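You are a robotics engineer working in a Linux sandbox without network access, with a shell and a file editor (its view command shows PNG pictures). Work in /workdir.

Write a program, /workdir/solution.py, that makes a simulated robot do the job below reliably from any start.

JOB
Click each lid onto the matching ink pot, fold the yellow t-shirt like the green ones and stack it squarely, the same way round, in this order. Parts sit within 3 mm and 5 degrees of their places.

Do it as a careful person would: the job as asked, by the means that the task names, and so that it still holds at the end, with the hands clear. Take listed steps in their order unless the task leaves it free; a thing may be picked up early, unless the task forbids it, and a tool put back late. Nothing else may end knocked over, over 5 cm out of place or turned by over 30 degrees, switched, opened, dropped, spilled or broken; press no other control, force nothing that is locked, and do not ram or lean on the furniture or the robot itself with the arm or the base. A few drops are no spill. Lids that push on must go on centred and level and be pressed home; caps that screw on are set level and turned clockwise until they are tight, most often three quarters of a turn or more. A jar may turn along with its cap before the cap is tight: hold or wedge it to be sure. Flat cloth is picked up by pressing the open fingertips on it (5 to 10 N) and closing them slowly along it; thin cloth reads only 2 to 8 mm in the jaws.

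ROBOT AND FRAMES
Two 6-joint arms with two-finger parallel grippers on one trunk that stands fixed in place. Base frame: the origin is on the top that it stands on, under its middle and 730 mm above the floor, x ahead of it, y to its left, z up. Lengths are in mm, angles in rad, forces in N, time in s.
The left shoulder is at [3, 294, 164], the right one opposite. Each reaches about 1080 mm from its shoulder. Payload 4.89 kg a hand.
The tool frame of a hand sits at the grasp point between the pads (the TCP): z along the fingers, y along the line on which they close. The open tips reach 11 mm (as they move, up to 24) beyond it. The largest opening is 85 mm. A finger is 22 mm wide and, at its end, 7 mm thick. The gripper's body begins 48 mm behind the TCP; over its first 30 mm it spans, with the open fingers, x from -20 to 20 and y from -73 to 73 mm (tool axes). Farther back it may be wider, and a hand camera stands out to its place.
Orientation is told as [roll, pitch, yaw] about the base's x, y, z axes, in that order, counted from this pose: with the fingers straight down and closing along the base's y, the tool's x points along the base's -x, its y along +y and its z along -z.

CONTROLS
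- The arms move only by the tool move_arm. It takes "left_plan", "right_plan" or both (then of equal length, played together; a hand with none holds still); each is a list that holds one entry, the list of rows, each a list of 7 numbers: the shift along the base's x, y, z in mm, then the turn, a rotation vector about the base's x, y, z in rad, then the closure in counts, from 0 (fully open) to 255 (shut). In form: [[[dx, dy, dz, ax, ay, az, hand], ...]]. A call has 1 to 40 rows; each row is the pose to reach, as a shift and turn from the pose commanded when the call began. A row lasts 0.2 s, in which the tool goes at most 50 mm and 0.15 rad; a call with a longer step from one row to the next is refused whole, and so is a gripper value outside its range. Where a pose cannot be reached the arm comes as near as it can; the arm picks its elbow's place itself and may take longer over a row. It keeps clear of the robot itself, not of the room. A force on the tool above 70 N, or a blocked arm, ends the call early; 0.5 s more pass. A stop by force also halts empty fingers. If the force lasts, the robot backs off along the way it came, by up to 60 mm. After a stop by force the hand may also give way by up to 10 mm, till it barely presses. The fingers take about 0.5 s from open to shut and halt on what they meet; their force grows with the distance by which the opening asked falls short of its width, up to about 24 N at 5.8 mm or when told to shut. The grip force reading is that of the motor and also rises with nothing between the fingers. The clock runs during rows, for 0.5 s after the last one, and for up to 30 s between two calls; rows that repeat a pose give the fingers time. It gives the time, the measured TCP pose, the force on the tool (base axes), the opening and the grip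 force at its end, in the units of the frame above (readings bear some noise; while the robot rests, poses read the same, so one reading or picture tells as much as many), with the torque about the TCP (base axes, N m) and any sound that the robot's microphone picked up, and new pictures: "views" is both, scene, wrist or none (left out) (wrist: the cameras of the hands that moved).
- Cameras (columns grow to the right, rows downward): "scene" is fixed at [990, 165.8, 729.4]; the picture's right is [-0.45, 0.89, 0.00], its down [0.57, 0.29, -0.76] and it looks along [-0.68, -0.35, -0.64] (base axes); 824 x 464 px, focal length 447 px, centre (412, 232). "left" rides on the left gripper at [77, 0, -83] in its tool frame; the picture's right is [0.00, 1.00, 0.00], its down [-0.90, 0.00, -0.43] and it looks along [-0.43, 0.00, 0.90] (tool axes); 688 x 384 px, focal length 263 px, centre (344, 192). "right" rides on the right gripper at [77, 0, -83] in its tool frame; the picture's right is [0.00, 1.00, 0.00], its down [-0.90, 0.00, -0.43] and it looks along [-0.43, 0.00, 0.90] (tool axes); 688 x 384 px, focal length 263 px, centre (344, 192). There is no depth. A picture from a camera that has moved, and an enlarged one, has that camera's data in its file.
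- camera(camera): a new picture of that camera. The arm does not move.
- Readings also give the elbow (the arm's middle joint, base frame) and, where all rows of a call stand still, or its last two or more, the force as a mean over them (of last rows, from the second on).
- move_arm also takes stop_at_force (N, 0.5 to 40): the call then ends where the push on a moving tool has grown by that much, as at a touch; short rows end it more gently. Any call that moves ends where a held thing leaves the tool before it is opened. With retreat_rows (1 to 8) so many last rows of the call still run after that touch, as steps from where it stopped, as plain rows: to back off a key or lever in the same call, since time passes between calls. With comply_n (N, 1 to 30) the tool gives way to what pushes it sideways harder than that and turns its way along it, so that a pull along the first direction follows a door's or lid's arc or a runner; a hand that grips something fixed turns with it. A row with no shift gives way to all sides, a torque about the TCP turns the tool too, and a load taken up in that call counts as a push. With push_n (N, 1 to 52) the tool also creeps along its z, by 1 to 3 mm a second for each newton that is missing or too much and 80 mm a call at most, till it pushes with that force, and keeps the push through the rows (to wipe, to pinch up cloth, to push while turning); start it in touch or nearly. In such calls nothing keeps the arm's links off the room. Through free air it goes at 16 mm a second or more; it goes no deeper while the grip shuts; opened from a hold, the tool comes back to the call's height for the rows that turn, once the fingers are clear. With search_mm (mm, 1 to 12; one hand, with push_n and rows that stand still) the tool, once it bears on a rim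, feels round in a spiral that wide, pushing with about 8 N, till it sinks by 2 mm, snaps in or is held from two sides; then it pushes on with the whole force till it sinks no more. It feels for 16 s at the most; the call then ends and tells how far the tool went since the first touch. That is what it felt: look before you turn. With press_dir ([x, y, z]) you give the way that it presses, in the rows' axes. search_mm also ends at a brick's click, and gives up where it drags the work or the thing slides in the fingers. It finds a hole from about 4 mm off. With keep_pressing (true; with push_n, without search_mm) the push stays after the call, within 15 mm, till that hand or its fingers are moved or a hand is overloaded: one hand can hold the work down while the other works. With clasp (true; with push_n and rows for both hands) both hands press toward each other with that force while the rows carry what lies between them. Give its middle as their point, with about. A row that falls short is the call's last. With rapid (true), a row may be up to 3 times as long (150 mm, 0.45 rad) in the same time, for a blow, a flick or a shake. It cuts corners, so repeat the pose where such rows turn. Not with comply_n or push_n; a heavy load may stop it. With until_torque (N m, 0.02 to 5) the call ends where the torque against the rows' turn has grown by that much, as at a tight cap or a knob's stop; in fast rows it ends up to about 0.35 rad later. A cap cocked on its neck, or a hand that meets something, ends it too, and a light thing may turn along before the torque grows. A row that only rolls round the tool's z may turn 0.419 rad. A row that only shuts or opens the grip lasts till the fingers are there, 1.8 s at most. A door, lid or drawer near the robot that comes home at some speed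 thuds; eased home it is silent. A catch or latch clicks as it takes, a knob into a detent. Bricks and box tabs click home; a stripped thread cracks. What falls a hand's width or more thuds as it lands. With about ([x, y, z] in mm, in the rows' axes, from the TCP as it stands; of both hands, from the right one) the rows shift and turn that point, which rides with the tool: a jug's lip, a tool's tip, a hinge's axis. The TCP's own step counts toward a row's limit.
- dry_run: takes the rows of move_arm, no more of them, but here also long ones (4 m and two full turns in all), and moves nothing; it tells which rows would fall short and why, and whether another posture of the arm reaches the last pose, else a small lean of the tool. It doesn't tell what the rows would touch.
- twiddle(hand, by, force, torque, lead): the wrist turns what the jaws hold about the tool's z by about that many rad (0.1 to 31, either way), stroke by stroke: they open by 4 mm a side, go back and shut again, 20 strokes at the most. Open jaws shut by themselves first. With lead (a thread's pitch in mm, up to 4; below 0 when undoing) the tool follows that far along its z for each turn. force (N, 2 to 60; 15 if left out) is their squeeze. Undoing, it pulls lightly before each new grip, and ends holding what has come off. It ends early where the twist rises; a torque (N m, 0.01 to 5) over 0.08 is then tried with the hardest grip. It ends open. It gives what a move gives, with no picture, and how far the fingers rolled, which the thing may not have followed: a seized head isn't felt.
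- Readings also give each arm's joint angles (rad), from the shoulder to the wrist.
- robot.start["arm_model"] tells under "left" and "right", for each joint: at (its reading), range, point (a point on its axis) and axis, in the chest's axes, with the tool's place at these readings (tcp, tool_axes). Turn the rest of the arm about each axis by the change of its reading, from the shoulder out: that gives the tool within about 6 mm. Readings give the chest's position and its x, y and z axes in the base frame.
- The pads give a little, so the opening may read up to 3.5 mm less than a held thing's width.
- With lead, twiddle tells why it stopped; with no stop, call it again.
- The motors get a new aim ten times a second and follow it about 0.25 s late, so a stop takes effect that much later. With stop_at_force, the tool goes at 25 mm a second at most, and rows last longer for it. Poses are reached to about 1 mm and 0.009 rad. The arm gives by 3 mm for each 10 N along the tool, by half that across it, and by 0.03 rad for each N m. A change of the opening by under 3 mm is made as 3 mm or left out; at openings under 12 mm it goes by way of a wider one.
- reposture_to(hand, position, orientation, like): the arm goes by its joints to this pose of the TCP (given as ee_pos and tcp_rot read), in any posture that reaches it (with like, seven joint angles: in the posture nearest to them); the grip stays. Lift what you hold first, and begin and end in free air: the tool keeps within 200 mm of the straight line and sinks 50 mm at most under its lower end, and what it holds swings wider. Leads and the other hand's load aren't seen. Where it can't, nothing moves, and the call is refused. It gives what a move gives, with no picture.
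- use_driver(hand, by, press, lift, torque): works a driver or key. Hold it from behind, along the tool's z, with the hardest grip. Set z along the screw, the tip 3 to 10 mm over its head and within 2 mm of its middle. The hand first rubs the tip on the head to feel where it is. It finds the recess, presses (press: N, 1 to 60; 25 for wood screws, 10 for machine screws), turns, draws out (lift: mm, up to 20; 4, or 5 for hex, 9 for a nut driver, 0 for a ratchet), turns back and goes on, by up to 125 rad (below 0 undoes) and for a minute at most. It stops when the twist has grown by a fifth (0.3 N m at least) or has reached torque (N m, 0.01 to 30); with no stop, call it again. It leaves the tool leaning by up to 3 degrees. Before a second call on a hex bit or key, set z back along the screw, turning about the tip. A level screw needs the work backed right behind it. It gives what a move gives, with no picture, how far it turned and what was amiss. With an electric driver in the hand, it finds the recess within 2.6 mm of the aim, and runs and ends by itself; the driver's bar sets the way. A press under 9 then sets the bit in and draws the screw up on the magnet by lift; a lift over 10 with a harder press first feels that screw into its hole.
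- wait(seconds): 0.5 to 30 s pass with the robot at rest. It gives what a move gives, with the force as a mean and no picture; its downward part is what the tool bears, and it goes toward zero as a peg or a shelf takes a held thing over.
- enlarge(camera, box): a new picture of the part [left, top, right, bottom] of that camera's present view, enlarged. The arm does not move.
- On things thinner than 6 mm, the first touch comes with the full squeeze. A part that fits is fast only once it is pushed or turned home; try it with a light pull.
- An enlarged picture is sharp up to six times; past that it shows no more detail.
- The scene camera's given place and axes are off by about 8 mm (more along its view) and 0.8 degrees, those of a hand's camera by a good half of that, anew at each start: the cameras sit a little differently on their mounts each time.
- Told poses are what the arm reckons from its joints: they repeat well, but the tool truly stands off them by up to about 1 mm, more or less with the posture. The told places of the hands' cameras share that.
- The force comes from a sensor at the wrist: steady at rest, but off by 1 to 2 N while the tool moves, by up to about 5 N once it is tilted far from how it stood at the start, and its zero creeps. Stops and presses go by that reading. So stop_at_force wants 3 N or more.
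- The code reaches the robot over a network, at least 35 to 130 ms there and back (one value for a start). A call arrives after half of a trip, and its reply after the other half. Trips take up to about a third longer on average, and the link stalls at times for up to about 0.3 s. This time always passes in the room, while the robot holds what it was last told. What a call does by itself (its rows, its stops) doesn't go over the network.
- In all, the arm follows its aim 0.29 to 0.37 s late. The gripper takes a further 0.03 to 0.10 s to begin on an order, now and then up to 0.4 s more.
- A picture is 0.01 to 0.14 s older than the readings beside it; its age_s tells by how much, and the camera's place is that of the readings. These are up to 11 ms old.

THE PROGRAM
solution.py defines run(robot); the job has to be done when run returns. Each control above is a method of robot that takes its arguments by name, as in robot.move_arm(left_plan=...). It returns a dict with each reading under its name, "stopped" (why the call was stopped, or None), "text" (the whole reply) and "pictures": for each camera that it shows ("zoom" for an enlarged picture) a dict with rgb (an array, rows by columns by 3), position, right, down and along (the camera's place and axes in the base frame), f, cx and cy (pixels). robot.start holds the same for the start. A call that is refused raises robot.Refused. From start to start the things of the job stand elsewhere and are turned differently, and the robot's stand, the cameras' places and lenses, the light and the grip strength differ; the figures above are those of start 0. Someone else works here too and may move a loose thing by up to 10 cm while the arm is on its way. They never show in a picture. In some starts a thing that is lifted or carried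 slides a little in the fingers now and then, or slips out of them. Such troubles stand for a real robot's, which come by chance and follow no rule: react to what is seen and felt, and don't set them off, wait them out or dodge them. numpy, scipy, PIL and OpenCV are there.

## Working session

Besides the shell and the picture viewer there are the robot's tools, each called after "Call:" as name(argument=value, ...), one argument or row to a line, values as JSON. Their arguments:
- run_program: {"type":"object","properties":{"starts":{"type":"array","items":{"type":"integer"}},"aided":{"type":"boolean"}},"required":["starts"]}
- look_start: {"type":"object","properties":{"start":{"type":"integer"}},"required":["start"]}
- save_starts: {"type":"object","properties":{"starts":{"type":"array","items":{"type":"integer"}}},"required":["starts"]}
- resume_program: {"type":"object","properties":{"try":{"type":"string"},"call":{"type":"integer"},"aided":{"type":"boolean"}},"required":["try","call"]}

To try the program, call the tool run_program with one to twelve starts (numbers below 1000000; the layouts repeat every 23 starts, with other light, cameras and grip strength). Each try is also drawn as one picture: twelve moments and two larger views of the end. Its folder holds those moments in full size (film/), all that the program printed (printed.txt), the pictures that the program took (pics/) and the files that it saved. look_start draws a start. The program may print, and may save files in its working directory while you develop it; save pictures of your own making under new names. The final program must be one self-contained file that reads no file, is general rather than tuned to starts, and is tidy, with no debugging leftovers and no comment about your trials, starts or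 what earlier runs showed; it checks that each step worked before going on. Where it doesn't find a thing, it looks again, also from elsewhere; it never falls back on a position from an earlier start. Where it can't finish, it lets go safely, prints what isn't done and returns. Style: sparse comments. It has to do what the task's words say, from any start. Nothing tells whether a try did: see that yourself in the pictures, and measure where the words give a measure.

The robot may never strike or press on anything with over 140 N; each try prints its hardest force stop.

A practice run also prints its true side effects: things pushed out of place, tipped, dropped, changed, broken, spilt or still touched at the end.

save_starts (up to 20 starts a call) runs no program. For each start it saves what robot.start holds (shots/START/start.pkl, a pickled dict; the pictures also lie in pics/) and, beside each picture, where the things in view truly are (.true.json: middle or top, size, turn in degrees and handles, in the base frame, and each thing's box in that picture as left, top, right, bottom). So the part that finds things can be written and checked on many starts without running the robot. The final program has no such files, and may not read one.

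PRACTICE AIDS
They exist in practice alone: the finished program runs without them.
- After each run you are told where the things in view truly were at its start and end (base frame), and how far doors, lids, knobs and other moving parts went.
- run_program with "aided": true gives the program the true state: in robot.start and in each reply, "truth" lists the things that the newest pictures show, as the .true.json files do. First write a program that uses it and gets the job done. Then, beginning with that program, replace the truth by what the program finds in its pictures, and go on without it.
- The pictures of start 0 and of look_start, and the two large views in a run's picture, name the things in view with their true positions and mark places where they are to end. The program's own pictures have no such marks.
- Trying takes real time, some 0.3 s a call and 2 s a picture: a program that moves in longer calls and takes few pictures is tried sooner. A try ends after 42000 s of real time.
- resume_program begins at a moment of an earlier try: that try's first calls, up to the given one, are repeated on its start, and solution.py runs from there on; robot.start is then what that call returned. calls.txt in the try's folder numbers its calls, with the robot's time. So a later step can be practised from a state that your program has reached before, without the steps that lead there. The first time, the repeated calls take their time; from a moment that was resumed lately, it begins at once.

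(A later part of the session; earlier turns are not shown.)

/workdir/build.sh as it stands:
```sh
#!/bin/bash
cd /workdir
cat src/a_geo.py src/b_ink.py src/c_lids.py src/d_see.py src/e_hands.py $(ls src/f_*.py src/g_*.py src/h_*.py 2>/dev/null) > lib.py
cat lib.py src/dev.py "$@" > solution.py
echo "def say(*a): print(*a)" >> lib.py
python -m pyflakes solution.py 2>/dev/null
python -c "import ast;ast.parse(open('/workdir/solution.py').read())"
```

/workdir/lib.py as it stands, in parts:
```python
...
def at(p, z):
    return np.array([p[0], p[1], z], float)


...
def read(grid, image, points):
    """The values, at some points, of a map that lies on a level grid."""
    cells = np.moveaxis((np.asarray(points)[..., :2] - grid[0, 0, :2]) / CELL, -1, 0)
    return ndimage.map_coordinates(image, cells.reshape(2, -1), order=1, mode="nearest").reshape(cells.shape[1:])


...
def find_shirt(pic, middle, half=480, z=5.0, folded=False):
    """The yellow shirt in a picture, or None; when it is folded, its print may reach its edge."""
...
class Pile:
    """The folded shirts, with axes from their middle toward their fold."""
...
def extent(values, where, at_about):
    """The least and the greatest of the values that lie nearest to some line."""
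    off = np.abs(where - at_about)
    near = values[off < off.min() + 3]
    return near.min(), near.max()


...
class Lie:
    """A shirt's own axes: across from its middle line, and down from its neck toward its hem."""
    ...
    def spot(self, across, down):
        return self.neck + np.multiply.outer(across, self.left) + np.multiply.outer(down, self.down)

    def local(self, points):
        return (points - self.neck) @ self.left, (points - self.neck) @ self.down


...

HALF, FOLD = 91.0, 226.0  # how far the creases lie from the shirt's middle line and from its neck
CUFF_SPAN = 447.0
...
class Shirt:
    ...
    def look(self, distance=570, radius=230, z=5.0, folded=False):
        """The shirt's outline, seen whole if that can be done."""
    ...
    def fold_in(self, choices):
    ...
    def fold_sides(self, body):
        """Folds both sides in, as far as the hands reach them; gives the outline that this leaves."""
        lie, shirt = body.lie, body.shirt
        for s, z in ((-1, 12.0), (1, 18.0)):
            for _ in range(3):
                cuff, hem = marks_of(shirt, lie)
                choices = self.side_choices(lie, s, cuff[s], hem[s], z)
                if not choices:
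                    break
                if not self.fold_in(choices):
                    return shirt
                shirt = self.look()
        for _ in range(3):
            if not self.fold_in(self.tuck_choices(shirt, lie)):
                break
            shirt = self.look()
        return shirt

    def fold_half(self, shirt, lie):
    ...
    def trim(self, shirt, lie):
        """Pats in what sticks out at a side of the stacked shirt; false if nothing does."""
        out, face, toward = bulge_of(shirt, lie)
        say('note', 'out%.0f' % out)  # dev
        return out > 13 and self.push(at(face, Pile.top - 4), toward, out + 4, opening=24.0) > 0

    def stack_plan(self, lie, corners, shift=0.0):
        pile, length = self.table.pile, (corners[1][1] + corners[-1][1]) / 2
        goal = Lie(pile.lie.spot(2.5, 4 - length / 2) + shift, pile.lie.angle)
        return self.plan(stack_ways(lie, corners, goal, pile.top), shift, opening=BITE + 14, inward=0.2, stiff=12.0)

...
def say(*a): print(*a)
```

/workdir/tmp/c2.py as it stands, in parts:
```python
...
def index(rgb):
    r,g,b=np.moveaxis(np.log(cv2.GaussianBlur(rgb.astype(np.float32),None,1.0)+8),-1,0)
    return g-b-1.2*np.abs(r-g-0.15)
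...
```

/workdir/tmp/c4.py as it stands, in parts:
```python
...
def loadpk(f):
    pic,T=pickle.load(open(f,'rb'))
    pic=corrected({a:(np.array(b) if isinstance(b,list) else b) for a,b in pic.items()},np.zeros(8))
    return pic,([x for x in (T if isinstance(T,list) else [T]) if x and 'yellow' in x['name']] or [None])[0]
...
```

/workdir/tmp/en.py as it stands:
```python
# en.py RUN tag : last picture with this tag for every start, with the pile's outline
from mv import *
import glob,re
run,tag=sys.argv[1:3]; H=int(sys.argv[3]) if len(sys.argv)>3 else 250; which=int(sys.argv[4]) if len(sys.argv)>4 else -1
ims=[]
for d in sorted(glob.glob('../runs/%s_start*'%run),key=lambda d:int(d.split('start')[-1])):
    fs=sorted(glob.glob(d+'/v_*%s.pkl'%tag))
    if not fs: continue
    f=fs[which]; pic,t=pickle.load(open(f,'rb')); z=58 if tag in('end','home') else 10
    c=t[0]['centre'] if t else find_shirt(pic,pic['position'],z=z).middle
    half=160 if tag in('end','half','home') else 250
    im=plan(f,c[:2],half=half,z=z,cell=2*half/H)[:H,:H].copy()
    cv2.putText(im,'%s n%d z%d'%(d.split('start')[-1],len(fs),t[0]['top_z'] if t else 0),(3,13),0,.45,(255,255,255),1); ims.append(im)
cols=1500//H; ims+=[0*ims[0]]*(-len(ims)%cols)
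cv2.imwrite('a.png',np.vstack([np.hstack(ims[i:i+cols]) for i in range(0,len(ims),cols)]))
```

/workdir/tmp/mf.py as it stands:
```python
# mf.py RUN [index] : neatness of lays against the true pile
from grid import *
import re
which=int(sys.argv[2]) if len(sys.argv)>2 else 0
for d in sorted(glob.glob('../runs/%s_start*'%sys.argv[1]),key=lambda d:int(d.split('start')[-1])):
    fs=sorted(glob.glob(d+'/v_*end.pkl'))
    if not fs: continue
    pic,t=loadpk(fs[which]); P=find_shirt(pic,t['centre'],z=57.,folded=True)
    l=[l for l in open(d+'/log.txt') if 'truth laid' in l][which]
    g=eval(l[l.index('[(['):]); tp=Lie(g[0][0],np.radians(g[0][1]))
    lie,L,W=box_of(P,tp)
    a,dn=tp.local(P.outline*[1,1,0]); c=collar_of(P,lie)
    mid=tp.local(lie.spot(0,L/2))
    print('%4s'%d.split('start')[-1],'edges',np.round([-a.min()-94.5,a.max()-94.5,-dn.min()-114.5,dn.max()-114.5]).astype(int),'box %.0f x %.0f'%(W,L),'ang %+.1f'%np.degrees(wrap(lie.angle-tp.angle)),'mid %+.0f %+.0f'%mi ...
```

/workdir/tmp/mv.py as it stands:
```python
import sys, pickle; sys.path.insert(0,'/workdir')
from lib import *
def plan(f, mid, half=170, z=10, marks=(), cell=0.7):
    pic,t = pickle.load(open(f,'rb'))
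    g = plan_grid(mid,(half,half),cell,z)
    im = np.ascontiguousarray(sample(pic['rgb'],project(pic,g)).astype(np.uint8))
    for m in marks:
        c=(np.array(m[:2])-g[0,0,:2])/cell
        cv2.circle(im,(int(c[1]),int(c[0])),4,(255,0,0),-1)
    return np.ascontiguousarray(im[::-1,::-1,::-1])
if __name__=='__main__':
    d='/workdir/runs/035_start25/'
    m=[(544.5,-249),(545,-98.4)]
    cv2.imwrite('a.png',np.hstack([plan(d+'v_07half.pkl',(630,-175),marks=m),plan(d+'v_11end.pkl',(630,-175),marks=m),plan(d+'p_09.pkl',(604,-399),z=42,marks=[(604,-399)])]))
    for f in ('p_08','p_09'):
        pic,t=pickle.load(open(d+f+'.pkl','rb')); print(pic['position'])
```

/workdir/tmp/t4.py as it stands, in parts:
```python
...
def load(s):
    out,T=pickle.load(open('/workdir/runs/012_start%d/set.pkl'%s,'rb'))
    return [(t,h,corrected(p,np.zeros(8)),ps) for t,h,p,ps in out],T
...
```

```bash
cd /workdir/tmp && python - <<'E'
import glob,pickle,json
import numpy as np
f=sorted(glob.glob('../runs/052_start192/v_*home.pkl'))[-1]
print(pickle.load(open(f,'rb'))[1])
f=sorted(glob.glob('../runs/052_start192/p_*.pkl'))[-1]
print(pickle.load(open(f,'rb'))[1])
E
grep -h "truth home" ../runs/052_start*/log.txt ../runs/044_start*/log.txt| cut -c1-150
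```

```text
[{'name': 'yellow t-shirt', 'centre': [658.0, -576.0, 54.0], 'corners': [[765.0, -491.0, 51.0], [544.0, -490.0, 47.0], [546.0, -673.0, 61.0], [747.0, -671.0, 59.0]], 'top_z': 76.0, 'own_corners': [[558.0, -637.0, 50.0], [620.0, -470.0, 30.0], [637.0, -580.0, 59.0], [617.0, -533.0, 57.0]], 'lies_open': 0.31, 'neck': [539.0, -587.0, 42.0]}]
[{'name': 'folded green t-shirt', 'centre': [545.0, -439.0, 31.0], 'size': [189.0, 229.0, 21.0], 'yaw': 90.0, 'tilt': 0, 'foot_top_z': [21.0, 42.0]}, {'name': 'folded green t-shirt', 'centre': [545.0, -440.0, 10.0], 'size': [189.0, 229.0, 21.0], 'yaw': 87.0, 'tilt': 0, 'foot_top_z': [-2.0, 22.0]}]
[4007] truth home corners [[82.0, 109.0], [79.0, -112.0], [-104.0, -107.0], [-98.0, 94.0]] neck [ -18.  -115.7] top 76.0 [([655.0, -571.0], -1.0), ([6
[4768] truth home corners [[93.0, 96.0], [98.0, -96.0], [-105.0, -101.0], [-89.0, 96.0]] neck [  -7.2 -110.3] top 80.0 [([662.0, -588.0], 2.0), ([658.
[5134] truth home corners [[80.0, 118.0], [84.0, -93.0], [-88.0, -84.0], [-94.0, 82.0]] neck [   5.6 -101.9] top 82.0 [([479.0, -597.0], 2.0), ([479.0
[3963] truth home corners [[83.0, 113.0], [82.0, -100.0], [-95.0, -101.0], [-97.0, 89.0]] neck [  -6.5 -107.7] top 80.0 [([564.0, -547.0], 4.0), ([563
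[4630] truth home corners [[92.0, 109.0], [68.0, -109.0], [-112.0, -88.0], [-89.0, 98.0]] neck [ -25.6 -103.5] top 75.0 [([574.0, -580.0], 3.0), ([573
[4416] truth home corners [[80.0, 99.0], [74.0, -117.0], [-103.0, -100.0], [-88.0, 99.0]] neck [ -15. -114.] top 73.0 [([603.0, -583.0], 0.0), ([599.0
[4230] truth home corners [[83.0, 109.0], [83.0, -111.0], [-87.0, -103.0], [-80.0, 102.0]] neck [   6.5 -111.2] top 77.0 [([654.0, -611.0], 8.0), ([65
[4493] truth home corners [[92.0, 101.0], [89.0, -102.0], [-93.0, -92.0], [-84.0, 98.0]] neck [  -7.4 -104.1] top 76.0 [([676.0, -239.0], 46.0), ([678
[4265] truth home corners [[84.0, 109.0], [87.0, -98.0], [-101.0, -87.0], [-91.0, 111.0]] neck [  -5.5 -106.1] top 71.0 [([744.0, -220.0], 52.0), ([75
[5823] truth home corners [[98.0, 95.0], [87.0, -109.0], [-92.0, -98.0], [-88.0, 104.0]] neck [ -11.1 -114.1] top 75.0 [([654.0, -631.0], 4.0), ([649.
[5094] truth home corners [[94.0, 105.0], [100.0, -103.0], [-91.0, -107.0], [-90.0, 106.0]] neck [  -6.5 -119.7] top 72.0 [([659.0, -625.0], 7.0), ([6
[4332] truth home corners [[78.0, 102.0], [81.0, -113.0], [-104.0, -107.0], [-89.0, 95.0]] neck [  -8.9 -116.6] top 78.0 [([561.0, -617.0], 6.0), ([56
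[3348] truth home corners [[94.0, -95.0], [-90.0, -105.0], [-86.0, 100.0], [82.0, 104.0]] neck [   5.3 -107.1] top 79.0 [([558.0, -614.0], -9.0), ([55
[2969] truth home corners [[100.0, -100.0], [-83.0, -108.0], [-87.0, 92.0], [83.0, 107.0]] neck [  12.  -112.8] top 75.0 [([602.0, -578.0], 1.0), ([60
[3397] truth home corners [[87.0, 105.0], [92.0, -109.0], [-95.0, -104.0], [-98.0, 100.0]] neck [   3.4 -114.5] top 71.0 [([733.0, -284.0], 46.0), ([7
[3407] truth home corners [[96.0, 94.0], [81.0, -113.0], [-86.0, -103.0], [-88.0, 101.0]] neck [  -7.2 -113.1] top 78.0 [([654.0, -616.0], 5.0)]
[3289] truth home corners [[83.0, 110.0], [89.0, -105.0], [-101.0, -95.0], [-90.0, 98.0]] neck [  -4.8 -107.1] top 73.0 [([656.0, -614.0], 6.0), ([652
[3494] truth home corners [[87.0, 105.0], [80.0, -102.0], [-104.0, -92.0], [-94.0, 100.0]] neck [ -5.1 -97.8] top 72.0 [([679.0, -240.0], 47.0), ([681
[3267] truth home corners [[89.0, -107.0], [-87.0, -110.0], [-87.0, 103.0], [92.0, 107.0]] neck [  -0. -115.] top 84.0 [([653.0, -631.0], -1.0), ([651
[3661] truth home corners [[88.0, 100.0], [107.0, -100.0], [-79.0, -112.0], [-88.0, 98.0]] neck [  -0. -117.] top 78.0 [([662.0, -628.0], 0.0), ([659.
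[3526] truth home corners [[81.0, 102.0], [68.0, -115.0], [-102.0, -98.0], [-80.0, 102.0]] neck [ -16.2 -114.4] top 79.0 [([561.0, -617.0], 8.0), ([56
[3530] truth home corners [[76.0, 111.0], [73.0, -97.0], [-91.0, -100.0], [-85.0, 103.0]] neck [ -14.7 -104.6] top 78.0 [([661.0, -610.0], -2.0), ([66
[4103] truth home corners [[569.0, 20.0], [466.0, -274.0], [167.0, -187.0], [236.0, 111.0]] neck [375.7 -48.4] top 41.0 [([671.0, -604.0], 5.0), ([670
```

```bash
cd /workdir/tmp && cat sf.py grid.py; python sf.py 052; python en.py 052 half
```

```text
from grid import *
R=[]
for d in sorted(sum([glob.glob('../runs/%s_start*'%r) for r in sys.argv[1:]],[])):
    fs=sorted(glob.glob(d+'/v_*side.pkl'))
    if not fs or not glob.glob(d+'/v_*half.pkl'): continue
    f0=[f for f in sorted(glob.glob(d+'/v_*spread.pkl')) if f<fs[0]][-1]
    pic,t=loadpk(f0); B=Body(find_shirt(pic,t['centre'])); lie=B.lie
    for f in fs:
        pic,t=loadpk(f); P=find_shirt(pic,t['centre']); a,dn=lie.local(P.points*[1,1,0])
        if abs(a).max()<150 and P.cut<25: break
    e=np.array([extent(a,dn,r) for r in (40,110,190,300,405)]); n=lie.local(at(t['neck'],0))[0]
    R.append([*-e[:,0],*e[:,1],n])
    print(d[-3:],(-e[:,0]).round().astype(int),e[:,1].round().astype(int),'neck %+.0f'%n,'cuffs',*[np.round(lie.local(B.cuff[s])).astype(int) for s in(-1,1)])
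print(np.median(R,0).round(),np.std(R,0).round(1))
from c4 import *
import glob
def grid(run,starts,skip=0,size=260,half=290,cols=6,pat='v_*.pkl'):
    ims=[]
    for s in starts:
        row=[]
        for f in sorted(glob.glob('../runs/%s_start%d/%s'%(run,s,pat)))[skip:]:
            pic,t=loadpk(f); P=find_shirt(pic,t['centre'] if t else [480,-280,0],z=50. if 'end' in f else 5.)
            if P is None: continue
            h=160 if any(k in f for k in ('end','half','heap')) else 230 if 'drag' in f else half
            im=cv2.resize(draw(P,half=h,k=2,marks=t['own_corners']+[t['neck']] if t else ()),(size,size),interpolation=cv2.INTER_AREA)
            cv2.putText(im,'%d %s'%(s,f.split('/v_')[-1][:-4]),(3,13),0,.45,(255,255,255),1); row.append(im)
        ims+=row
    while len(ims)%cols: ims.append(0*ims[0])
    cv2.imwrite('a.png',np.vstack([np.hstack(ims[i:i+cols]) for i in range(0,len(ims),cols)]))
if __name__=='__main__':
    grid(sys.argv[1],eval('[%s]'%sys.argv[2]),**eval('dict(%s)'%(sys.argv[3] if len(sys.argv)>3 else '')))
192 [ 94 100 103 106 104] [85 88 89 91 87] neck -1 cuffs [-219   92] [233 102]
193 [ 98 101  96  96  90] [93 92 91 88 80] neck +2 cuffs [-223   98] [235 100]
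194 [79 88 95 96 89] [84 95 82 57 68] neck +9 cuffs [-210   93] [240  93]
195 [80 87 92 96 90] [88 89 90 90 82] neck +4 cuffs [-220   89] [234 101]
196 [79 87 92 88 79] [83 86 89 89 82] neck -0 cuffs [-220  110] [236 107]
197 [ 86  93  96 103 109] [87 85 85 87 84] neck -0 cuffs [-225   93] [240  97]
198 [75 80 78 85 83] [87 89 91 90 82] neck -4 cuffs [-235   96] [239  94]
199 [92 90 93 91 88] [78 80 82 86 84] neck +2 cuffs [-212   91] [217 100]
200 [89 91 93 95 92] [88 89 90 85 84] neck -3 cuffs [-214   85] [230  98]
201 [91 93 94 92 87] [95 93 92 82 63] neck +9 cuffs [-212   95] [227 112]
202 [92 97 95 97 80] [87 93 97 94 85] neck +0 cuffs [-219  107] [223 110]
203 [78 81 85 85 93] [96 93 93 93 83] neck +4 cuffs [-217   83] [225  95]
[88. 91. 93. 95. 90. 87. 89. 90. 89. 83.  1.] [7.2 6.2 6.  6.1 8.4 4.9 4.1 4.2 9.3 7.1 4. ]
```

View /workdir/tmp/a.png

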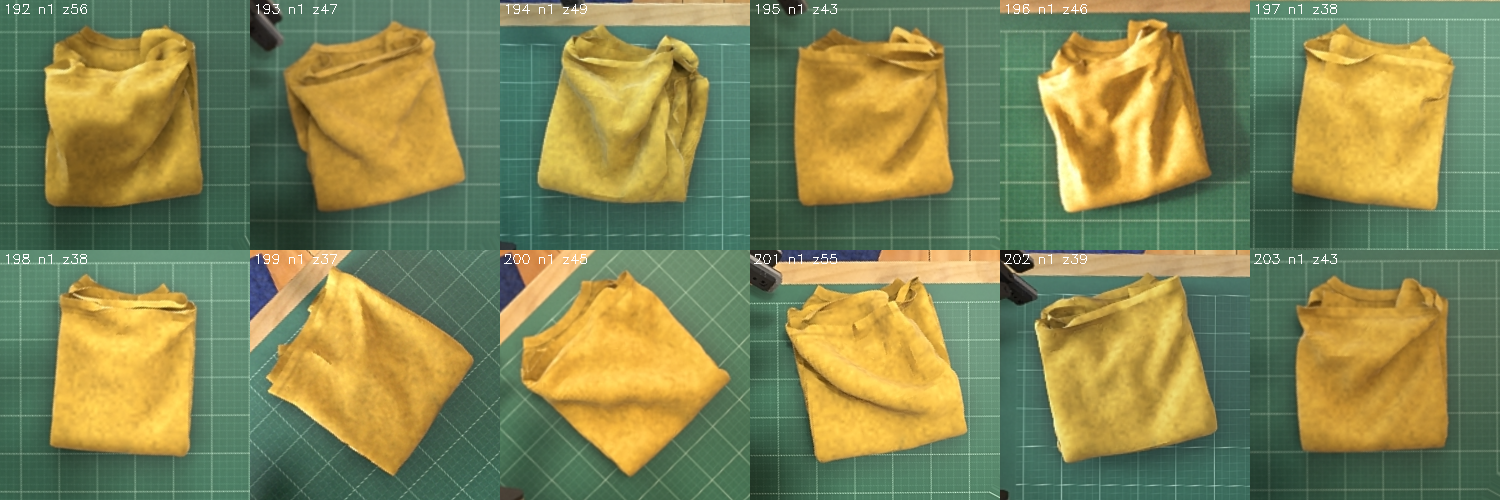

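```bash
cd /workdir/tmp && python sf.py 044 045 052 | tail -32; for r in 044 045; do python mf.py $r 0 | grep -v ^collar; done; cat > pf.py <<'E'
# mean side profiles of the stacked shirt about its neck
from grid import *
import lib; lib.say=lambda *a:None
R=[]
for d in sorted(sum([glob.glob('../runs/%s_start*'%r) for r in sys.argv[1:]],[])):
    fs=sorted(glob.glob(d+'/v_*end.pkl')); fh=sorted(glob.glob(d+'/v_*half.pkl'))
    if not fs: continue
    pic,t=loadpk(fs[0]); P=find_shirt(pic,t['centre'],z=57.,folded=True)
    l=[l for l in open(d+'/log.txt') if 'truth laid' in l][0]
    g=eval(l[l.index('[(['):]); tp=Lie(g[0][0],np.radians(g[0][1]))
    a,dn=tp.local(P.points*[1,1,0])
    e=np.array([extent(a,dn,r) for r in (-80,-55,-30,0,40,80)]); f=np.array([extent(dn,a,c) for c in (-75,0,75)])
    hem=np.array(tp.local(np.array(t['own_corners'])[:2]))
    R.append([*-e[:,0],*e[:,1],*-f[:,0],*f[:,1],*tp.local(at(t['neck'],0)),*hem.ravel()])
    print(d[-3:],*[np.round(R[-1][i:j]).astype(int) for i,j in ((0,6),(6,12),(12,15),(15,18),(18,20),(20,24))])
for v in (np.median(R,0).round(),np.std(R,0).round(1)): print(*[v[i:j] for i,j in ((0,6),(6,12),(12,15),(15,18),(18,20),(20,24))])
E
python pf.py 044 045 052
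```

```text
139 [85 91 91 90 93] [84 84 85 89 82] neck -1 cuffs [-223   89] [241 102]
140 [89 91 91 89 87] [87 87 85 83 79] neck -2 cuffs [-235   96] [227 126]
143 [78 86 89 92 87] [93 90 88 89 91] neck +5 cuffs [-224   98] [232 126]
144 [93 98 97 82 68] [88 92 94 92 86] neck -5 cuffs [-222  106] [226 100]
152 [90 90 95 96 93] [88 88 89 88 81] neck +0 cuffs [-229   93] [239 107]
153 [86 88 87 86 78] [91 90 91 91 88] neck +4 cuffs [-217   91] [240 103]
155 [83 90 93 93 86] [93 91 91 91 79] neck +4 cuffs [-222   74] [239 105]
156 [ 96  94 100  94  79] [84 90 92 92 89] neck -7 cuffs [-210  118] [221 103]
157 [79 85 87 86 80] [91 89 83 76 73] neck +5 cuffs [-220   92] [236 100]
159 [85 91 97 94 87] [76 76 77 67 60] neck +5 cuffs [-223  106] [219 103]
161 [91 89 83 91 86] [90 88 89 91 88] neck -5 cuffs [-242   87] [219 130]
165 [ 92  94  99 103  96] [85 85 87 93 81] neck -1 cuffs [-211   73] [242 106]
169 [107 108 117 114  90] [89 93 92 91 82] neck -9 cuffs [-203  129] [228  98]
170 [89 90 88 96 99] [85 89 90 88 77] neck -0 cuffs [-221   82] [243 100]
171 [93 95 94 93 88] [75 79 81 67 94] neck +1 cuffs [-234   99] [235 104]
172 [89 88 88 90 86] [81 90 90 90 86] neck -3 cuffs [-213   84] [238  99]
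173 [87 91 92 91 86] [73 77 82 81 76] neck -2 cuffs [-229  113] [201 102]
177 [89 94 97 94 91] [80 90 92 92 86] neck -2 cuffs [-210  102] [233 101]
181 [72 79 86 89 82] [ 95  92  87  72 100] neck +11 cuffs [-214   82] [239 103]
192 [ 94 100 103 106 104] [85 88 89 91 87] neck -1 cuffs [-219   92] [233 102]
193 [ 98 101  96  96  90] [93 92 91 88 80] neck +2 cuffs [-223   98] [235 100]
194 [79 88 95 96 89] [84 95 82 57 68] neck +9 cuffs [-210   93] [240  93]
195 [80 87 92 96 90] [88 89 90 90 82] neck +4 cuffs [-220   89] [234 101]
196 [79 87 92 88 79] [83 86 89 89 82] neck -0 cuffs [-220  110] [236 107]
197 [ 86  93  96 103 109] [87 85 85 87 84] neck -0 cuffs [-225   93] [240  97]
198 [75 80 78 85 83] [87 89 91 90 82] neck -4 cuffs [-235   96] [239  94]
199 [92 90 93 91 88] [78 80 82 86 84] neck +2 cuffs [-212   91] [217 100]
200 [89 91 93 95 92] [88 89 90 85 84] neck -3 cuffs [-214   85] [230  98]
201 [91 93 94 92 87] [95 93 92 82 63] neck +9 cuffs [-212   95] [227 112]
202 [92 97 95 97 80] [87 93 97 94 85] neck +0 cuffs [-219  107] [223 110]
203 [78 81 85 85 93] [96 93 93 93 83] neck +4 cuffs [-217   83] [225  95]
[89. 91. 93. 93. 87. 87. 89. 89. 89. 82. -0.] [7.3 5.9 6.8 6.4 7.8 5.8 4.6 4.4 8.7 8.1 4.5]
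 139 edges [ 8 -1 -1 -5] box 189 x 221 ang -1.2 mid -5 -3 true -3 +7 out 5 collar 8 top 79.0
 140 edges [-1  5  4 -4] box 185 x 218 ang -4.4 mid +0 -6 true +2 +1 out 4 collar 4 top 75.0
 143 edges [ 3  5  3 -9] box 194 x 223 ang -0.9 mid -0 -7 true +0 +4 out 2 collar 2 top 71.0
 144 edges [10  0 -2 -3] box 192 x 220 ang +2.6 mid -6 -4 true -5 +6 out 1 collar 4 top 78.0
 152 edges [ 6  0 -2 -2] box 188 x 223 ang -0.3 mid -3 -2 true -2 +6 out 4 collar -8 top 73.0
 153 edges [ 8  4 -3 -3] box 193 x 221 ang -2.0 mid -4 -3 true -2 +9 out 4 collar -10 top 72.0
 155 edges [-1 20  0 -1] box 197 x 225 ang -2.8 mid +6 -2 true +3 +8 out 10 collar -12 top 84.0
 156 edges [ 6 13 -1  0] box 201 x 226 ang -0.7 mid +1 -3 true +2 +5 out 6 collar 0 top 77.0
 157 edges [ 8 -8  1  2] box 181 x 225 ang +5.0 mid -9 -1 true -8 +8 out 4 collar 0 top 79.0
 159 edges [-3  4 -5  4] box 176 x 225 ang -2.1 mid +1 +1 true +2 +14 out 8 collar -22 top 78.0
 161 edges [ 1 10 -1  0] box 191 x 225 ang -3.8 mid +3 -5 true -0 +8 out 8 collar -10 top 80.0
 165 edges [13  9  2 -5] box 197 x 221 ang +0.0 mid -5 -7 true -7 +3 out 9 collar -14 top 74.0
 169 edges [22  9  9 -7] box 212 x 232 ang +0.8 mid -7 -9 true -5 +5 out 4 collar -6 top 80.0
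 170 edges [ 1  2 -3 -7] box 186 x 220 ang -1.3 mid -2 -3 true +1 +5 out 4 collar -4 top 74.0
 171 edges [ 0 -3 -1  1] box 177 x 232 ang -4.4 mid -3 -2 true -1 +14 out 4 collar -14 top 84.0
 172 edges [17  0 -2 -6] box 197 x 219 ang +2.6 mid -7 -3 true -6 +5 out 5 collar -8 top 74.0
 173 edges [ 1 -5  1  2] box 178 x 228 ang -3.0 mid -3 -4 true -5 +5 out 1 collar -2 top 78.0
 177 edges [11  6 -3 -4] box 198 x 221 ang -3.0 mid -6 -4 true -5 +7 out 4 collar -10 top 74.0
 181 edges [ 5  9  1 -7] box 186 x 226 ang -6.8 mid +4 -8 true -1 +0 out 4 collar -16 top 79.0
139 [102 102 100  98  93  91] [92 93 92 91 81 80] [108 105  99] [103 108 104] [   5 -108] [-83  60 -96 -74]
140 [89 91 90 92 93 93] [95 99 99 92 85 87] [116 109 104] [ 94 103 110] [  13 -112] [ -50   62 -100  -75]
143 [95 97 96 98 92 92] [93 98 97 95 92 92] [108 110 110] [103 103 104] [   4 -113] [-57  57 -87 -79]
144 [102 105 104 102  97  97] [85 88 88 89 89 94] [104 107 107] [101 105 108] [  -6 -112] [-58  65 -93 -57]
152 [ 99 100  98  96  96  92] [90 93 93 90 89 85] [104 103 105] [103 109 109] [  -5 -106] [-72  52 -96 -67]
153 [103 101 101 100  97  95] [88 97 95 91 86 84] [101  94 103] [105 100 110] [ -4 -98] [ -78   45 -102  -79]
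155 [90 93 92 91 92 90] [ 88  95 112 113 100  92] [110 110 105] [105 110 114] [   0 -115] [-50 102 -87 -41]
156 [ 95  99 101  98  95  93] [103 103 104 104  97  95] [110 109 106] [102 111 104] [   1 -117] [-63  75 -83 -49]
157 [101 102  99  96  93  92] [68 76 80 85 86 82] [100 111  63] [105 110 112] [ -16 -113] [-55  80 -82 -50]
159 [87 90 91 88 87 85] [71 88 97 92 83 85] [99 98 75] [109 114 114] [ -14 -104] [-28  68 -92 -61]
161 [95 94 92 92 92 91] [ 91  99 103  98  93  85] [102 105 105] [101 107 110] [   1 -107] [-63  71 -98 -64]
165 [106 107 108 103 101 100] [ 82 103  96  93  90  90] [110 113 107] [101 103 108] [ -19 -114] [ -78   85 -100  -69]
169 [116 115 114 111 107 100] [ 96 101 102 101  94  88] [110 113 101] [105 107 100] [ -14 -115] [-78  63 -89 -74]
170 [95 94 94 91 91 87] [87 92 95 93 85 81] [103 107 105] [105 105 105] [  -3 -111] [-51  60 -89 -72]
171 [86 88 89 91 92 92] [90 92 88 85 80 78] [105 102  99] [109 114 113] [  -4 -104] [-31  52 -89 -70]
172 [111 111 112 106 101  91] [79 93 95 94 83 85] [102 107 108] [104 107 104] [ -16 -107] [-90  68 -92 -70]
173 [89 90 92 91 93 93] [83 86 89 87 81 81] [111 111 101] [103 111 117] [   1 -116] [-48  63 -90 -62]
177 [102 104 105 105 104 103] [ 92 100  95  91  88  84] [101 100  99] [102 107 109] [  -7 -103] [-58  63 -97 -80]
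181 [83 86 87 87 93 99] [ 97  98 102  99  89  79] [108 110 108] [ 98 104 100] [   2 -116] [-52  91 -90 -66]
192 [106 106 106 104 102 102] [ 84  98 106 106  96  88] [108 112 108] [ 96 106 110] [ -14 -115] [-65 104 -96 -37]
193 [103 100 101  98  93  91] [ 97 100  99  94  93  95] [106 107 102] [104 107 108] [  -7 -110] [-60  86 -97 -65]
194 [88 90 92 87 88 94] [90 90 89 85 82 82] [92 97 94] [ 92 101 114] [   5 -101] [-34  52 -94 -74]
195 [ 98 100 101  99  98  96] [ 88 100 106 101  92  90] [104 105 102] [ 98 105 112] [  -6 -107] [-66  81 -96 -69]
196 [105 101 100  98  97  93] [ 75  81 101 106  89  91] [103 106  89] [101 110 115] [ -23 -103] [-68  59 -99 -53]
197 [104 101 100  97  92  88] [ 94 103  98  97  90  86] [107 110 114] [100 102 103] [ -12 -113] [-53  92 -91 -77]
198 [93 93 91 89 88 85] [83 88 88 83 82 82] [104 106 107] [103 107 110] [   7 -110] [-42  34 -86 -79]
199 [93 91 90 90 86 86] [95 95 94 94 93 93] [ 98 100 103] [101 103 105] [  -7 -105] [ -49   42 -100  -80]
200 [101 102 104 101  97  94] [89 93 92 90 86 85] [101 102 106] [114 113 109] [  -5 -106] [-70  52 -75 -73]
201 [100 101  99  97  92  89] [89 91 92 93 94 98] [102 107 106] [110 107 101] [ -11 -112] [-98  34 -80 -76]
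202 [101 101 103 101  98  96] [102 102 102 101 101 101] [113 118 112] [104 106 109] [  -6 -120] [-85  66 -92 -70]
203 [104 104 103 101 100  95] [85 97 95 89 85 82] [114 110 109] [ 99 104 101] [  -7 -116] [-70  78 -99 -75]
[100. 100. 100.  98.  93.  93.] [89. 95. 95. 93. 89. 85.] [104. 107. 105.] [103. 107. 109.] [  -6. -111.] [-60.  63. -92. -70.]
[7.6 6.8 6.8 6.  4.8 4.6] [7.8 6.4 6.6 6.9 5.6 5.7] [ 5.   5.2 10.1] [4.4 3.6 4.6] [8.1 5.3] [16.5 17.5  6.5 11.2]
```

```bash
cd /workdir; grep -h "^\[[0-9]*\] look" runs/052_start200/log.txt runs/052_start194/log.txt | sed 's/.own_corners.*\]\], //' | cut -c1-150; cd tmp; python sm.py 044 | cut -c1-900; python sm.py 045 | cut -c1-900
```

```text
[603] look 2 spread t=270 0.0 {'top_z': 111.0, 'lies_open': 0.18, 'neck': [568.0, -446.0, 40.0]}
[817] look 3 spread t=285 0.0 {'top_z': 61.0, 'lies_open': 0.29, 'neck': [525.0, -238.0, 28.0]}
[1523] look 5 T t=316 0.0 {'top_z': 30.0, 'lies_open': 0.67, 'neck': [578.0, 174.0, -7.0]}
[1874] look 6 spread t=356 10.0 {'top_z': 25.0, 'lies_open': 0.92, 'neck': [546.0, 58.0, 2.0]}
[2147] look 7 spread t=389 8.0 {'top_z': 23.0, 'lies_open': 0.92, 'neck': [562.0, 97.0, 2.0]}
[2558] look 8 side t=424 0.0 {'top_z': 33.0, 'lies_open': 0.74, 'neck': [562.0, 97.0, 2.0]}
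[3035] look 9 side t=459 0.0 {'top_z': 34.0, 'lies_open': 0.52, 'neck': [562.0, 96.0, 2.0]}
[3461] look 11 half t=490 0.0 {'top_z': 45.0, 'lies_open': 0.27, 'neck': [562.0, 97.0, 2.0]}
[4262] look 15 end t=525 0.0 {'top_z': 71.0, 'lies_open': 0.29, 'neck': [683.0, -307.0, 43.0]}
[588] look 2 spread t=202 0.0 {'top_z': 111.0, 'lies_open': 0.18, 'neck': [195.0, -650.0, 40.0]}
[798] look 3 spread t=220 0.0 {'top_z': 54.0, 'lies_open': 0.32, 'neck': [342.0, -421.0, 25.0]}
[1696] look 5 T t=267 0.0 {'top_z': 41.0, 'lies_open': 0.63, 'neck': [598.0, -168.0, 2.0]}
[2083] look 6 spread t=292 30.0 {'top_z': 32.0, 'lies_open': 0.78, 'neck': [421.0, -179.0, 2.0]}
[2092] look 7 spread t=299 0.0 {'top_z': 32.0, 'lies_open': 0.78, 'neck': [421.0, -179.0, 2.0]}
[2350] look 8 spread t=322 0.0 {'top_z': 33.0, 'lies_open': 0.77, 'neck': [526.0, -177.0, 2.0]}
[2753] look 9 spread t=346 14.0 {'top_z': 20.0, 'lies_open': 0.94, 'neck': [493.0, -198.0, 2.0]}
[3112] look 10 spread t=370 0.0 {'top_z': 23.0, 'lies_open': 0.93, 'neck': [582.0, -203.0, 2.0]}
[3487] look 11 side t=426 0.0 {'top_z': 26.0, 'lies_open': 0.74, 'neck': [581.0, -201.0, 2.0]}
[3833] look 12 side t=476 0.0 {'top_z': 38.0, 'lies_open': 0.48, 'neck': [571.0, -211.0, 2.0]}
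[4306] look 14 half t=506 0.0 {'top_z': 49.0, 'lies_open': 0.26, 'neck': [572.0, -211.0, 2.0]}
[5071] look 18 end t=559 0.0 {'top_z': 82.0, 'lies_open': 0.26, 'neck': [377.0, -426.0, 45.0]}
[5133] look 19 home t=590 0.0 {'top_z': 82.0, 'lies_open': 0.26, 'neck': [377.0, -595.0, 45.0]}
139 (276) B- 4.0 B- <cuff2:17,cuff3:37> 7.9/7.9 spa445 dra260 4.0/2.5 B.99:13/5@-6 3.6/2.9 3.2/2.9 bul5 st440x178 2.9/3.6 bu215x182 sh-89,13 sh30,198 7.2/8.3 bu221x187 M0.28/0.40 sh-33,-186 sh92,-16 bu222x187 (3350)
140 (265) B- 4.8 B- <cuff2:16,cuff3:42> 8.4/4.5 spa446 dra255 3.1/2.8 B.0:8/2@0 3.1/2.8 3.1/2.8 bul1 st442x178 2.8/2.8 bu218x185 sh-60,-1 sh-4,160 6.4/6.7 bu218x184 M0.34/0.42 sh1,-154 sh62,0 bu219x182 (2970)
143 (305) B- 6.5 B- <cuff2:17,cuff3:40> 4.7/3.9 spa446 dra260 2.3/2.9 B.0:15/3@3 for74 3.9/2.9 B.0:11/5@2 4.4/3.1 2.3/2.9 bul6 st440x180 2.3/3.6 bu218x191 sh-82,87 7.5/7.5 bu223x194 M0.29/0.20 sh79,-86 bu225x193 (3398)
144 (282) B- 3.5 B- <cuff2:13,cuff3:40> 4.8/4.8 spa447 dra248 2.9/2.6 B.95:160/4@-7 for190 2.6/2.9 B.99:14/5@-2 3.2/2.9 3.8/3.2 bul3 st434x187 2.9/4.8 STOP: bu216x188 sh-89,-10 sh-25,219 7.7/6.7 bu220x192 M0.33/0.30 sh18,-208 sh93,8 bu218x190 (3409)
148 (266) B- 3.2 B- <cuff2:15,cuff3:38> 8.1/6.9 spa446 dra240 3.7/2.8 B.99:15/4@-4 4.4/3.7 3.7/3.7 bul11 st430x176 <run_path>.Unfinished: the shirt's hem is out of reach (2072)
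152 (309) B- 4.4 B- <cuff2:18,cuff3:40> 6.8/6.0 spa446 dra241 3.2/2.4 B.98:14/4@1 3.2/3.2 2.8/2.0 bul1 st440x185 7.6/3.2 bu217x190 sh-119,-14 sh-24,198 7.2/7.6 bu222x188 M0.21/0.36 sh20,-193 sh122,13 bu219x188 (3291)
153 (366) B- 4.1 B- <cuff2:15,cuff3:40> 8.1/4.9 spa446 dra260 3.5/3.5 B.97:12/6@9 for70 2.4/2.4 B.0:7/5@9 4.3/2.7 2.7/3.5 bul1 st444x179 4.3/3.2 bu225x186 sh-42,42 8.1/7.3 bu219x192 M0.33/0.34 sh38,-40 bu221x192 (3495)
155 (342) B- 2.4 B- <cuff2:10,cuff3:37> 4.8/6.8 spa445 dra260 3.3/2.4 B.97:11/4@2 3.5/5.5 3.3/3.3 bul4 st433x183 2.9/2.9 bu223x198 sh-150,4 sh4,180 6.8/5.9 bu226x197 M0.69/0.68 sh-6,-176 sh148,-5 bu224x196 (3269)
156 (281) B- 4.0 B- <cuff2:18,cuff3:41> 7.2/4.0 spa446 dra260 7.9/1.9 B.97:143/4@-3 for173 2.4/2.9 B.99:17/4@3 3.1/5.2 3.1/3.1 bul5 st435x188 1.6/7.9 bu219x190 sh-150,-0 sh0,240 6.5/6.0 bu226x200 M0.62/0.45 sh-0,-236 sh134,0 bu227x199 (3662)
157 (373) B- 4.4 B- <cuff2:17,cuff3:41> 7.2/6.4 spa447 dra254 4.0/2.8 B.0:13/5@-1 4.0/3.2 2.8/3.6 bul5 st434x168 3.6/2.0 bu217x181 sh-19,199 8.4/7.2 bu224x181 M0.43/0.32 sh17,-192 bu224x181 (3527)
159 (284) B- 3.5 B- <cuff2:16,cuff3:36> 8.4/6.3 spa446 dra245 2.4/3.1 B.94:142/4@6 for172 3.5/2.4 B.98:11/5@11 3.1/3.8 B.99:10/6@12 4.5/3.1 3.8/3.1 bul3 st433x165 2.4/3.8 STOP: bu213x169 sh-120,3 sh6,220 7.3/7.3 bu224x177 M0.18/0.62 sh-8,-216 sh121,-4 bu224x175 (3531)
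160 (323) B- 4.8 B- <hem0:112,cuff2:32> 8.5/8.5 STOP: LOST B- <cuff2:12,hem0:15> 2.5 B- <hem0:14,cuff2:88> 3.2/8.8 STOP: spa441 dra260 7.2/2.0 B- <hem1:9,cuff3:7> 3.2/3.2 STOP: spa448 B- <cuff2:15,cuff3:16> 7.5/3.5 STOP:stops so far: 1', 'stopped in row 12 (left hand): the arm was blocke spa390 B.96:162/14@33 dra166 3.2/2.5 B.0:151/15@31 dra65 <cuff3:42,hem0:2> 4.0 B.0:147/14@24 for132 4.0/3.5 <run_path>.Unfinished: the shirt could not be spread out (4104)
161 (292) B- 4.0 B- <cuff2:12,cuff3:37> 7.6/7.2 spa448 dra223 3.6/2.8 B.0:10/3@-13 4.0/3.2 4.0/2.4 bul4 st442x180 2.8/2.8 bu218x183 sh13,160 7.6/8.4 bu226x193 out12 sh2,16 bu224x190 out9 sh-2,-13 bu224x190 M0.14/0.18 sh-16,-155 bu225x189 (3149)
164 (307) B- 2.0 B- <cuff2:25,hem0:17> 8.0/4.0 spa446 dra260 3.6/3.6 B- <cuff2:16,hem1:18> 4.4/4.0 STOP: spa347 B- <hem0:6,hem1:39> 4.0 B.8:inf/inf@160 <cuff2:13,hem1:42> 4.0/4.8 STOP: spa386 B- <cuff2:6,hem0:0> 3.6/3.6 spa490 STOP: STOP: B- 3.2 B- <hem0:112,hem1:179> 3.2/2.8 STOP: spa364 B- <hem1:19,cuff3:140> 4.8/3.6 STOP: spa449 <run_path>.Unfinished: the shirt could not be spread out (3911)
165 (327) B- 7.6 B- <cuff2:20,cuff3:38> 4.4/6.8 spa447 dra240 3.2/3.2 B.97:13/5@11 4.0/3.2 3.2/3.2 bul6 st434x185 3.2/2.8 bu217x193 sh-150,-7 sh-10,220 8.0/6.8 bu221x198 out12 sh0,-16 bu223x196 out13 sh1,-17 bu221x196 M0.56/0.67 sh3,-209 sh152,2 bu220x195 (3006)
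168 (334) B- 2.9 B- <cuff2:9,cuff3:38> 7.6/6.8 spa447 B.81:162/15@-1 <cuff2:6,hem1:14> 8.3/3.6 STOP: spa352 B.77:inf/infP@-40 <cuff3:13,cuff2:21> 3.6/8.3 STOP: spa467 B.9:127/14P@-125 3.6/4.0 STOP: spa326 B.95:50/13@-77 1.4/2.9 STOP: spa317 B.99:14/3P@-4 3.2/2.9 STOP: spa310 B.98:10/20@148 2.9/3.6 STOP: spa291 B.0:10/3P@-9 3.2/3.6 STOP: spa301 <run_path>.Unfinished: the shirt could not be spread out (3938)
169 (311) B- 3.4 B- <cuff2:21,cuff3:39> 8.7/8.4 spa447 dra257 4.2/2.3 B.99:144/4@-1 for174 2.3/2.7 B.99:17/3@3 4.6/3.4 4.2/2.7 bul15 2.3 bul12 2.7 bul13 3.4 st433x187 2.7/2.7 bu214x201 sh-150,-5 sh-5,160 8.4/7.6 bu232x213 out10 sh1,-14 bu232x212 out7 sh1,-11 bu231x210 M0.75/0.83 sh4,-152 sh148,4 bu231x211 (3404)
170 (373) B- 6.9 B- <cuff2:14,cuff3:39> 5.0/4.3 spa446 dra260 3.3/2.6 B.98:7/3@2 5.0/3.3 2.3/3.3 bul5 st436x182 2.6/2.3 bu217x185 sh-150,-9 sh-11,180 7.3/6.9 bu220x186 out8 sh0,-12 bu222x187 out9 sh1,-12 bu221x187 M0.21/0.26 sh8,-169 sh150,7 bu219x187 (3069)
171 (308) B- 6.7 B- <cuff2:19,cuff3:37> 7.7/6.4 spa447 dra221 2.9/2.4 B.98:13/9@-10 dra58 1.9/1.9 B.99:14/2@-8 for61 3.5/2.9 B.0:7/3@-7 3.2/2.9 3.2/3.5 bul19 1.9 bul5 st438x171 3.5/2.9 bu220x182 sh-5,220 7.7/6.4 bu231x176 out6 sh-1,-10 bu232x177 out5 M0.37/0.50 sh-0,-213 bu231x176 (3359)
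172 (287) B- 3.2 B- <cuff2:21,cuff3:38> 4.9/4.3 STOP: spa441 dra253 3.6/2.3 B.0:25/2@0 for80 2.3/2.9 B.99:15/6@0 3.6/2.3 2.9/2.9 bul1 st432x180 2.9/3.2 bu219x188 sh-2,140 7.6/6.5 bu218x197 out13 sh1,-17 bu223x195 out10 sh1,-14 bu221x192 M0.78/0.54 sh-0,-134 bu218x193 (2898)
173 (307) B- 3.5 B- <cuff2:21,cuff3:39> 6.8/7.3 spa446 dra256 4.3/1.9 B.98:144/7@-5 for179 3.2/2.4 B.99:7/4@0 2.7/3.5 B.99:13/4@-2 4.1/3.5 6.5/3.2 bul2 st438x172 2.7/1.6 bu226x178 sh-8,160 8.1/7.6 bu226x178 out4 M0.19/0.44 sh6,-158 bu232x178 (3273)
177 (566) B- 3.6 B- <cuff2:19,cuff3:37> 3.6/7.9 spa447 dra252 4.3/2.9 B.96:10/4@0 for71 2.9/3.2 B.98:9/7@-1 4.7/2.9 3.2/3.6 bul2 st442x190 3.6/5.0 bu214x198 7.9/8.3 bu222x197 out7 sh9,-7 bu220x199 out6 sh8,-7 bu221x197 M0.51/0.33 (3083)
181 (569) B- 4.0 B- <cuff2:17,cuff3:36> 4.8/7.2 spa446 dra260 3.6/2.8 B.99:19/4@-6 4.4/3.6 3.2/3.2 bul27 3.2 bul6 st422x171 3.6/3.2 bu214x179 sh9,200 8.4/3.6 bu226x186 out8 sh-2,-12 bu226x185 out5 M0.48/0.44 sh-12,-192 bu227x184 (3243)
183 (385) B- 7.6 B- <cuff2:20,cuff3:41> 7.6/6.0 spa445 dra260 3.6/2.4 B.94:177/10@0 for175 2.4/2.9 B.99:37/10@14 dra108 3.1/3.1 B.99:17/6@18 for95 4.0/3.1 B.0:15/10@18 0.0/3.1 0.0/3.1 37.9/38.4 3.6/2.9 bul95 38.4 bul89 41.5 bul77 26.8 SLIP st431x234 B- <cuff2:40,hem1:2> 0.0/3.6 LOST B- 2.9 B.79:inf/inf@128 <cuff3:110,hem0:69> 31.9/6.8 LOST <run_path>.Unfinished: the yellow shirt was not found (3956)
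```

```bash
cd /workdir && cp -r src old/src_053 && python - <<'E'
def sub(f, pairs):
    s = open('src/'+f+'.py').read()
    for a, b in pairs:
        assert s.count(a) == 1, (f, a, s.count(a))
        s = s.replace(a, b)
    open('src/'+f+'.py', 'w').write(s)
sub('f_shirt', [('HALF, FOLD = 91.0, 226.0', 'HALF, FOLD = 90.0, 230.0')])
sub('g_job', [('pile.lie.spot(2.5, 4 - length / 2)', 'pile.lie.spot(4.5, 5 - length / 2)'),
('''                shirt = self.look()
        for _ in range(3):
            if not self.fold_in(self.tuck''', '''                shirt = self.look()
            # the other side makes up half of what this crease lies off its line
            across, down = lie.local(shirt.points * [1, 1, 0])
            crease = np.median([extent(s * across, down, row)[1] for row in range(60, 400, 40)])
            lie = Lie(lie.spot(s * np.clip(crease - HALF, -20, 20) / 2, 0.0), lie.angle)
        for _ in range(3):
            if not self.fold_in(self.tuck'''),
('''        say('note', 'out%.0f' % out)  # dev
        return out > 13 and''', '''        allowed = 7 if np.ptp(lie.local(shirt.outline)[0]) > Pile.width + 21 else 13
        say('note', 'out%.0f' % out)  # dev
        return out > allowed and'''),
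])
E
cat src/x15.py; ./build.sh src/xdev.py; python - <<'E'
import cv2,glob,numpy as np
for s in (204,211):
    fs=sorted(glob.glob('/workdir/runs/053_start%d/pics/*.png'%s))[-8:]
    print(fs)
    ims=[cv2.imread(f)[20:364,150:538] for f in fs]
    cv2.imwrite('/workdir/tmp/b%d.png'%s,np.vstack([np.hstack(ims[:4]),np.hstack(ims[4:])]))
cv2.imwrite('/workdir/tmp/a.png',np.vstack([cv2.imread('/workdir/tmp/b%d.png'%s) for s in (204,211)]))
E
```

```text
LIDS = False
TRIES, ROUNDS = 14, 1
_fetch = Shirt.fetch
FIRST = [True]
def fetch(self, shirt, tip, outward):
    if FIRST[0]:
        FIRST[0] = False
        a = heading(outward) + (1.6, -1.6, 3.1, 0.9)[start_no() % 4]
        tips = [t for t in shirt.tips() if self.table.hold(*t[:2], 24) is not None and norm(t[0] - tip) > 30]
        tip, outward = max(tips, key=lambda t: unit(t[0] - shirt.middle) @ level(a))[:2]
    return _fetch(self, shirt, tip, outward)
Shirt.fetch = fetch
['/workdir/runs/053_start204/pics/208_right.png', '/workdir/runs/053_start204/pics/222_right.png', '/workdir/runs/053_start204/pics/224_right.png', '/workdir/runs/053_start204/pics/233_right.png', '/workdir/runs/053_start204/pics/244_right.png', '/workdir/runs/053_start204/pics/253_right.png', '/workdir/runs/053_start204/pics/260_right.png', '/workdir/runs/053_start204/pics/270_right.png']
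['/workdir/runs/053_start211/pics/190_right.png', '/workdir/runs/053_start211/pics/202_right.png', '/workdir/runs/053_start211/pics/215_right.png', '/workdir/runs/053_start211/pics/227_right.png', '/workdir/runs/053_start211/pics/229_right.png', '/workdir/runs/053_start211/pics/245_right.png', '/workdir/runs/053_start211/pics/255_right.png', '/workdir/runs/053_start211/pics/272_right.png']
```

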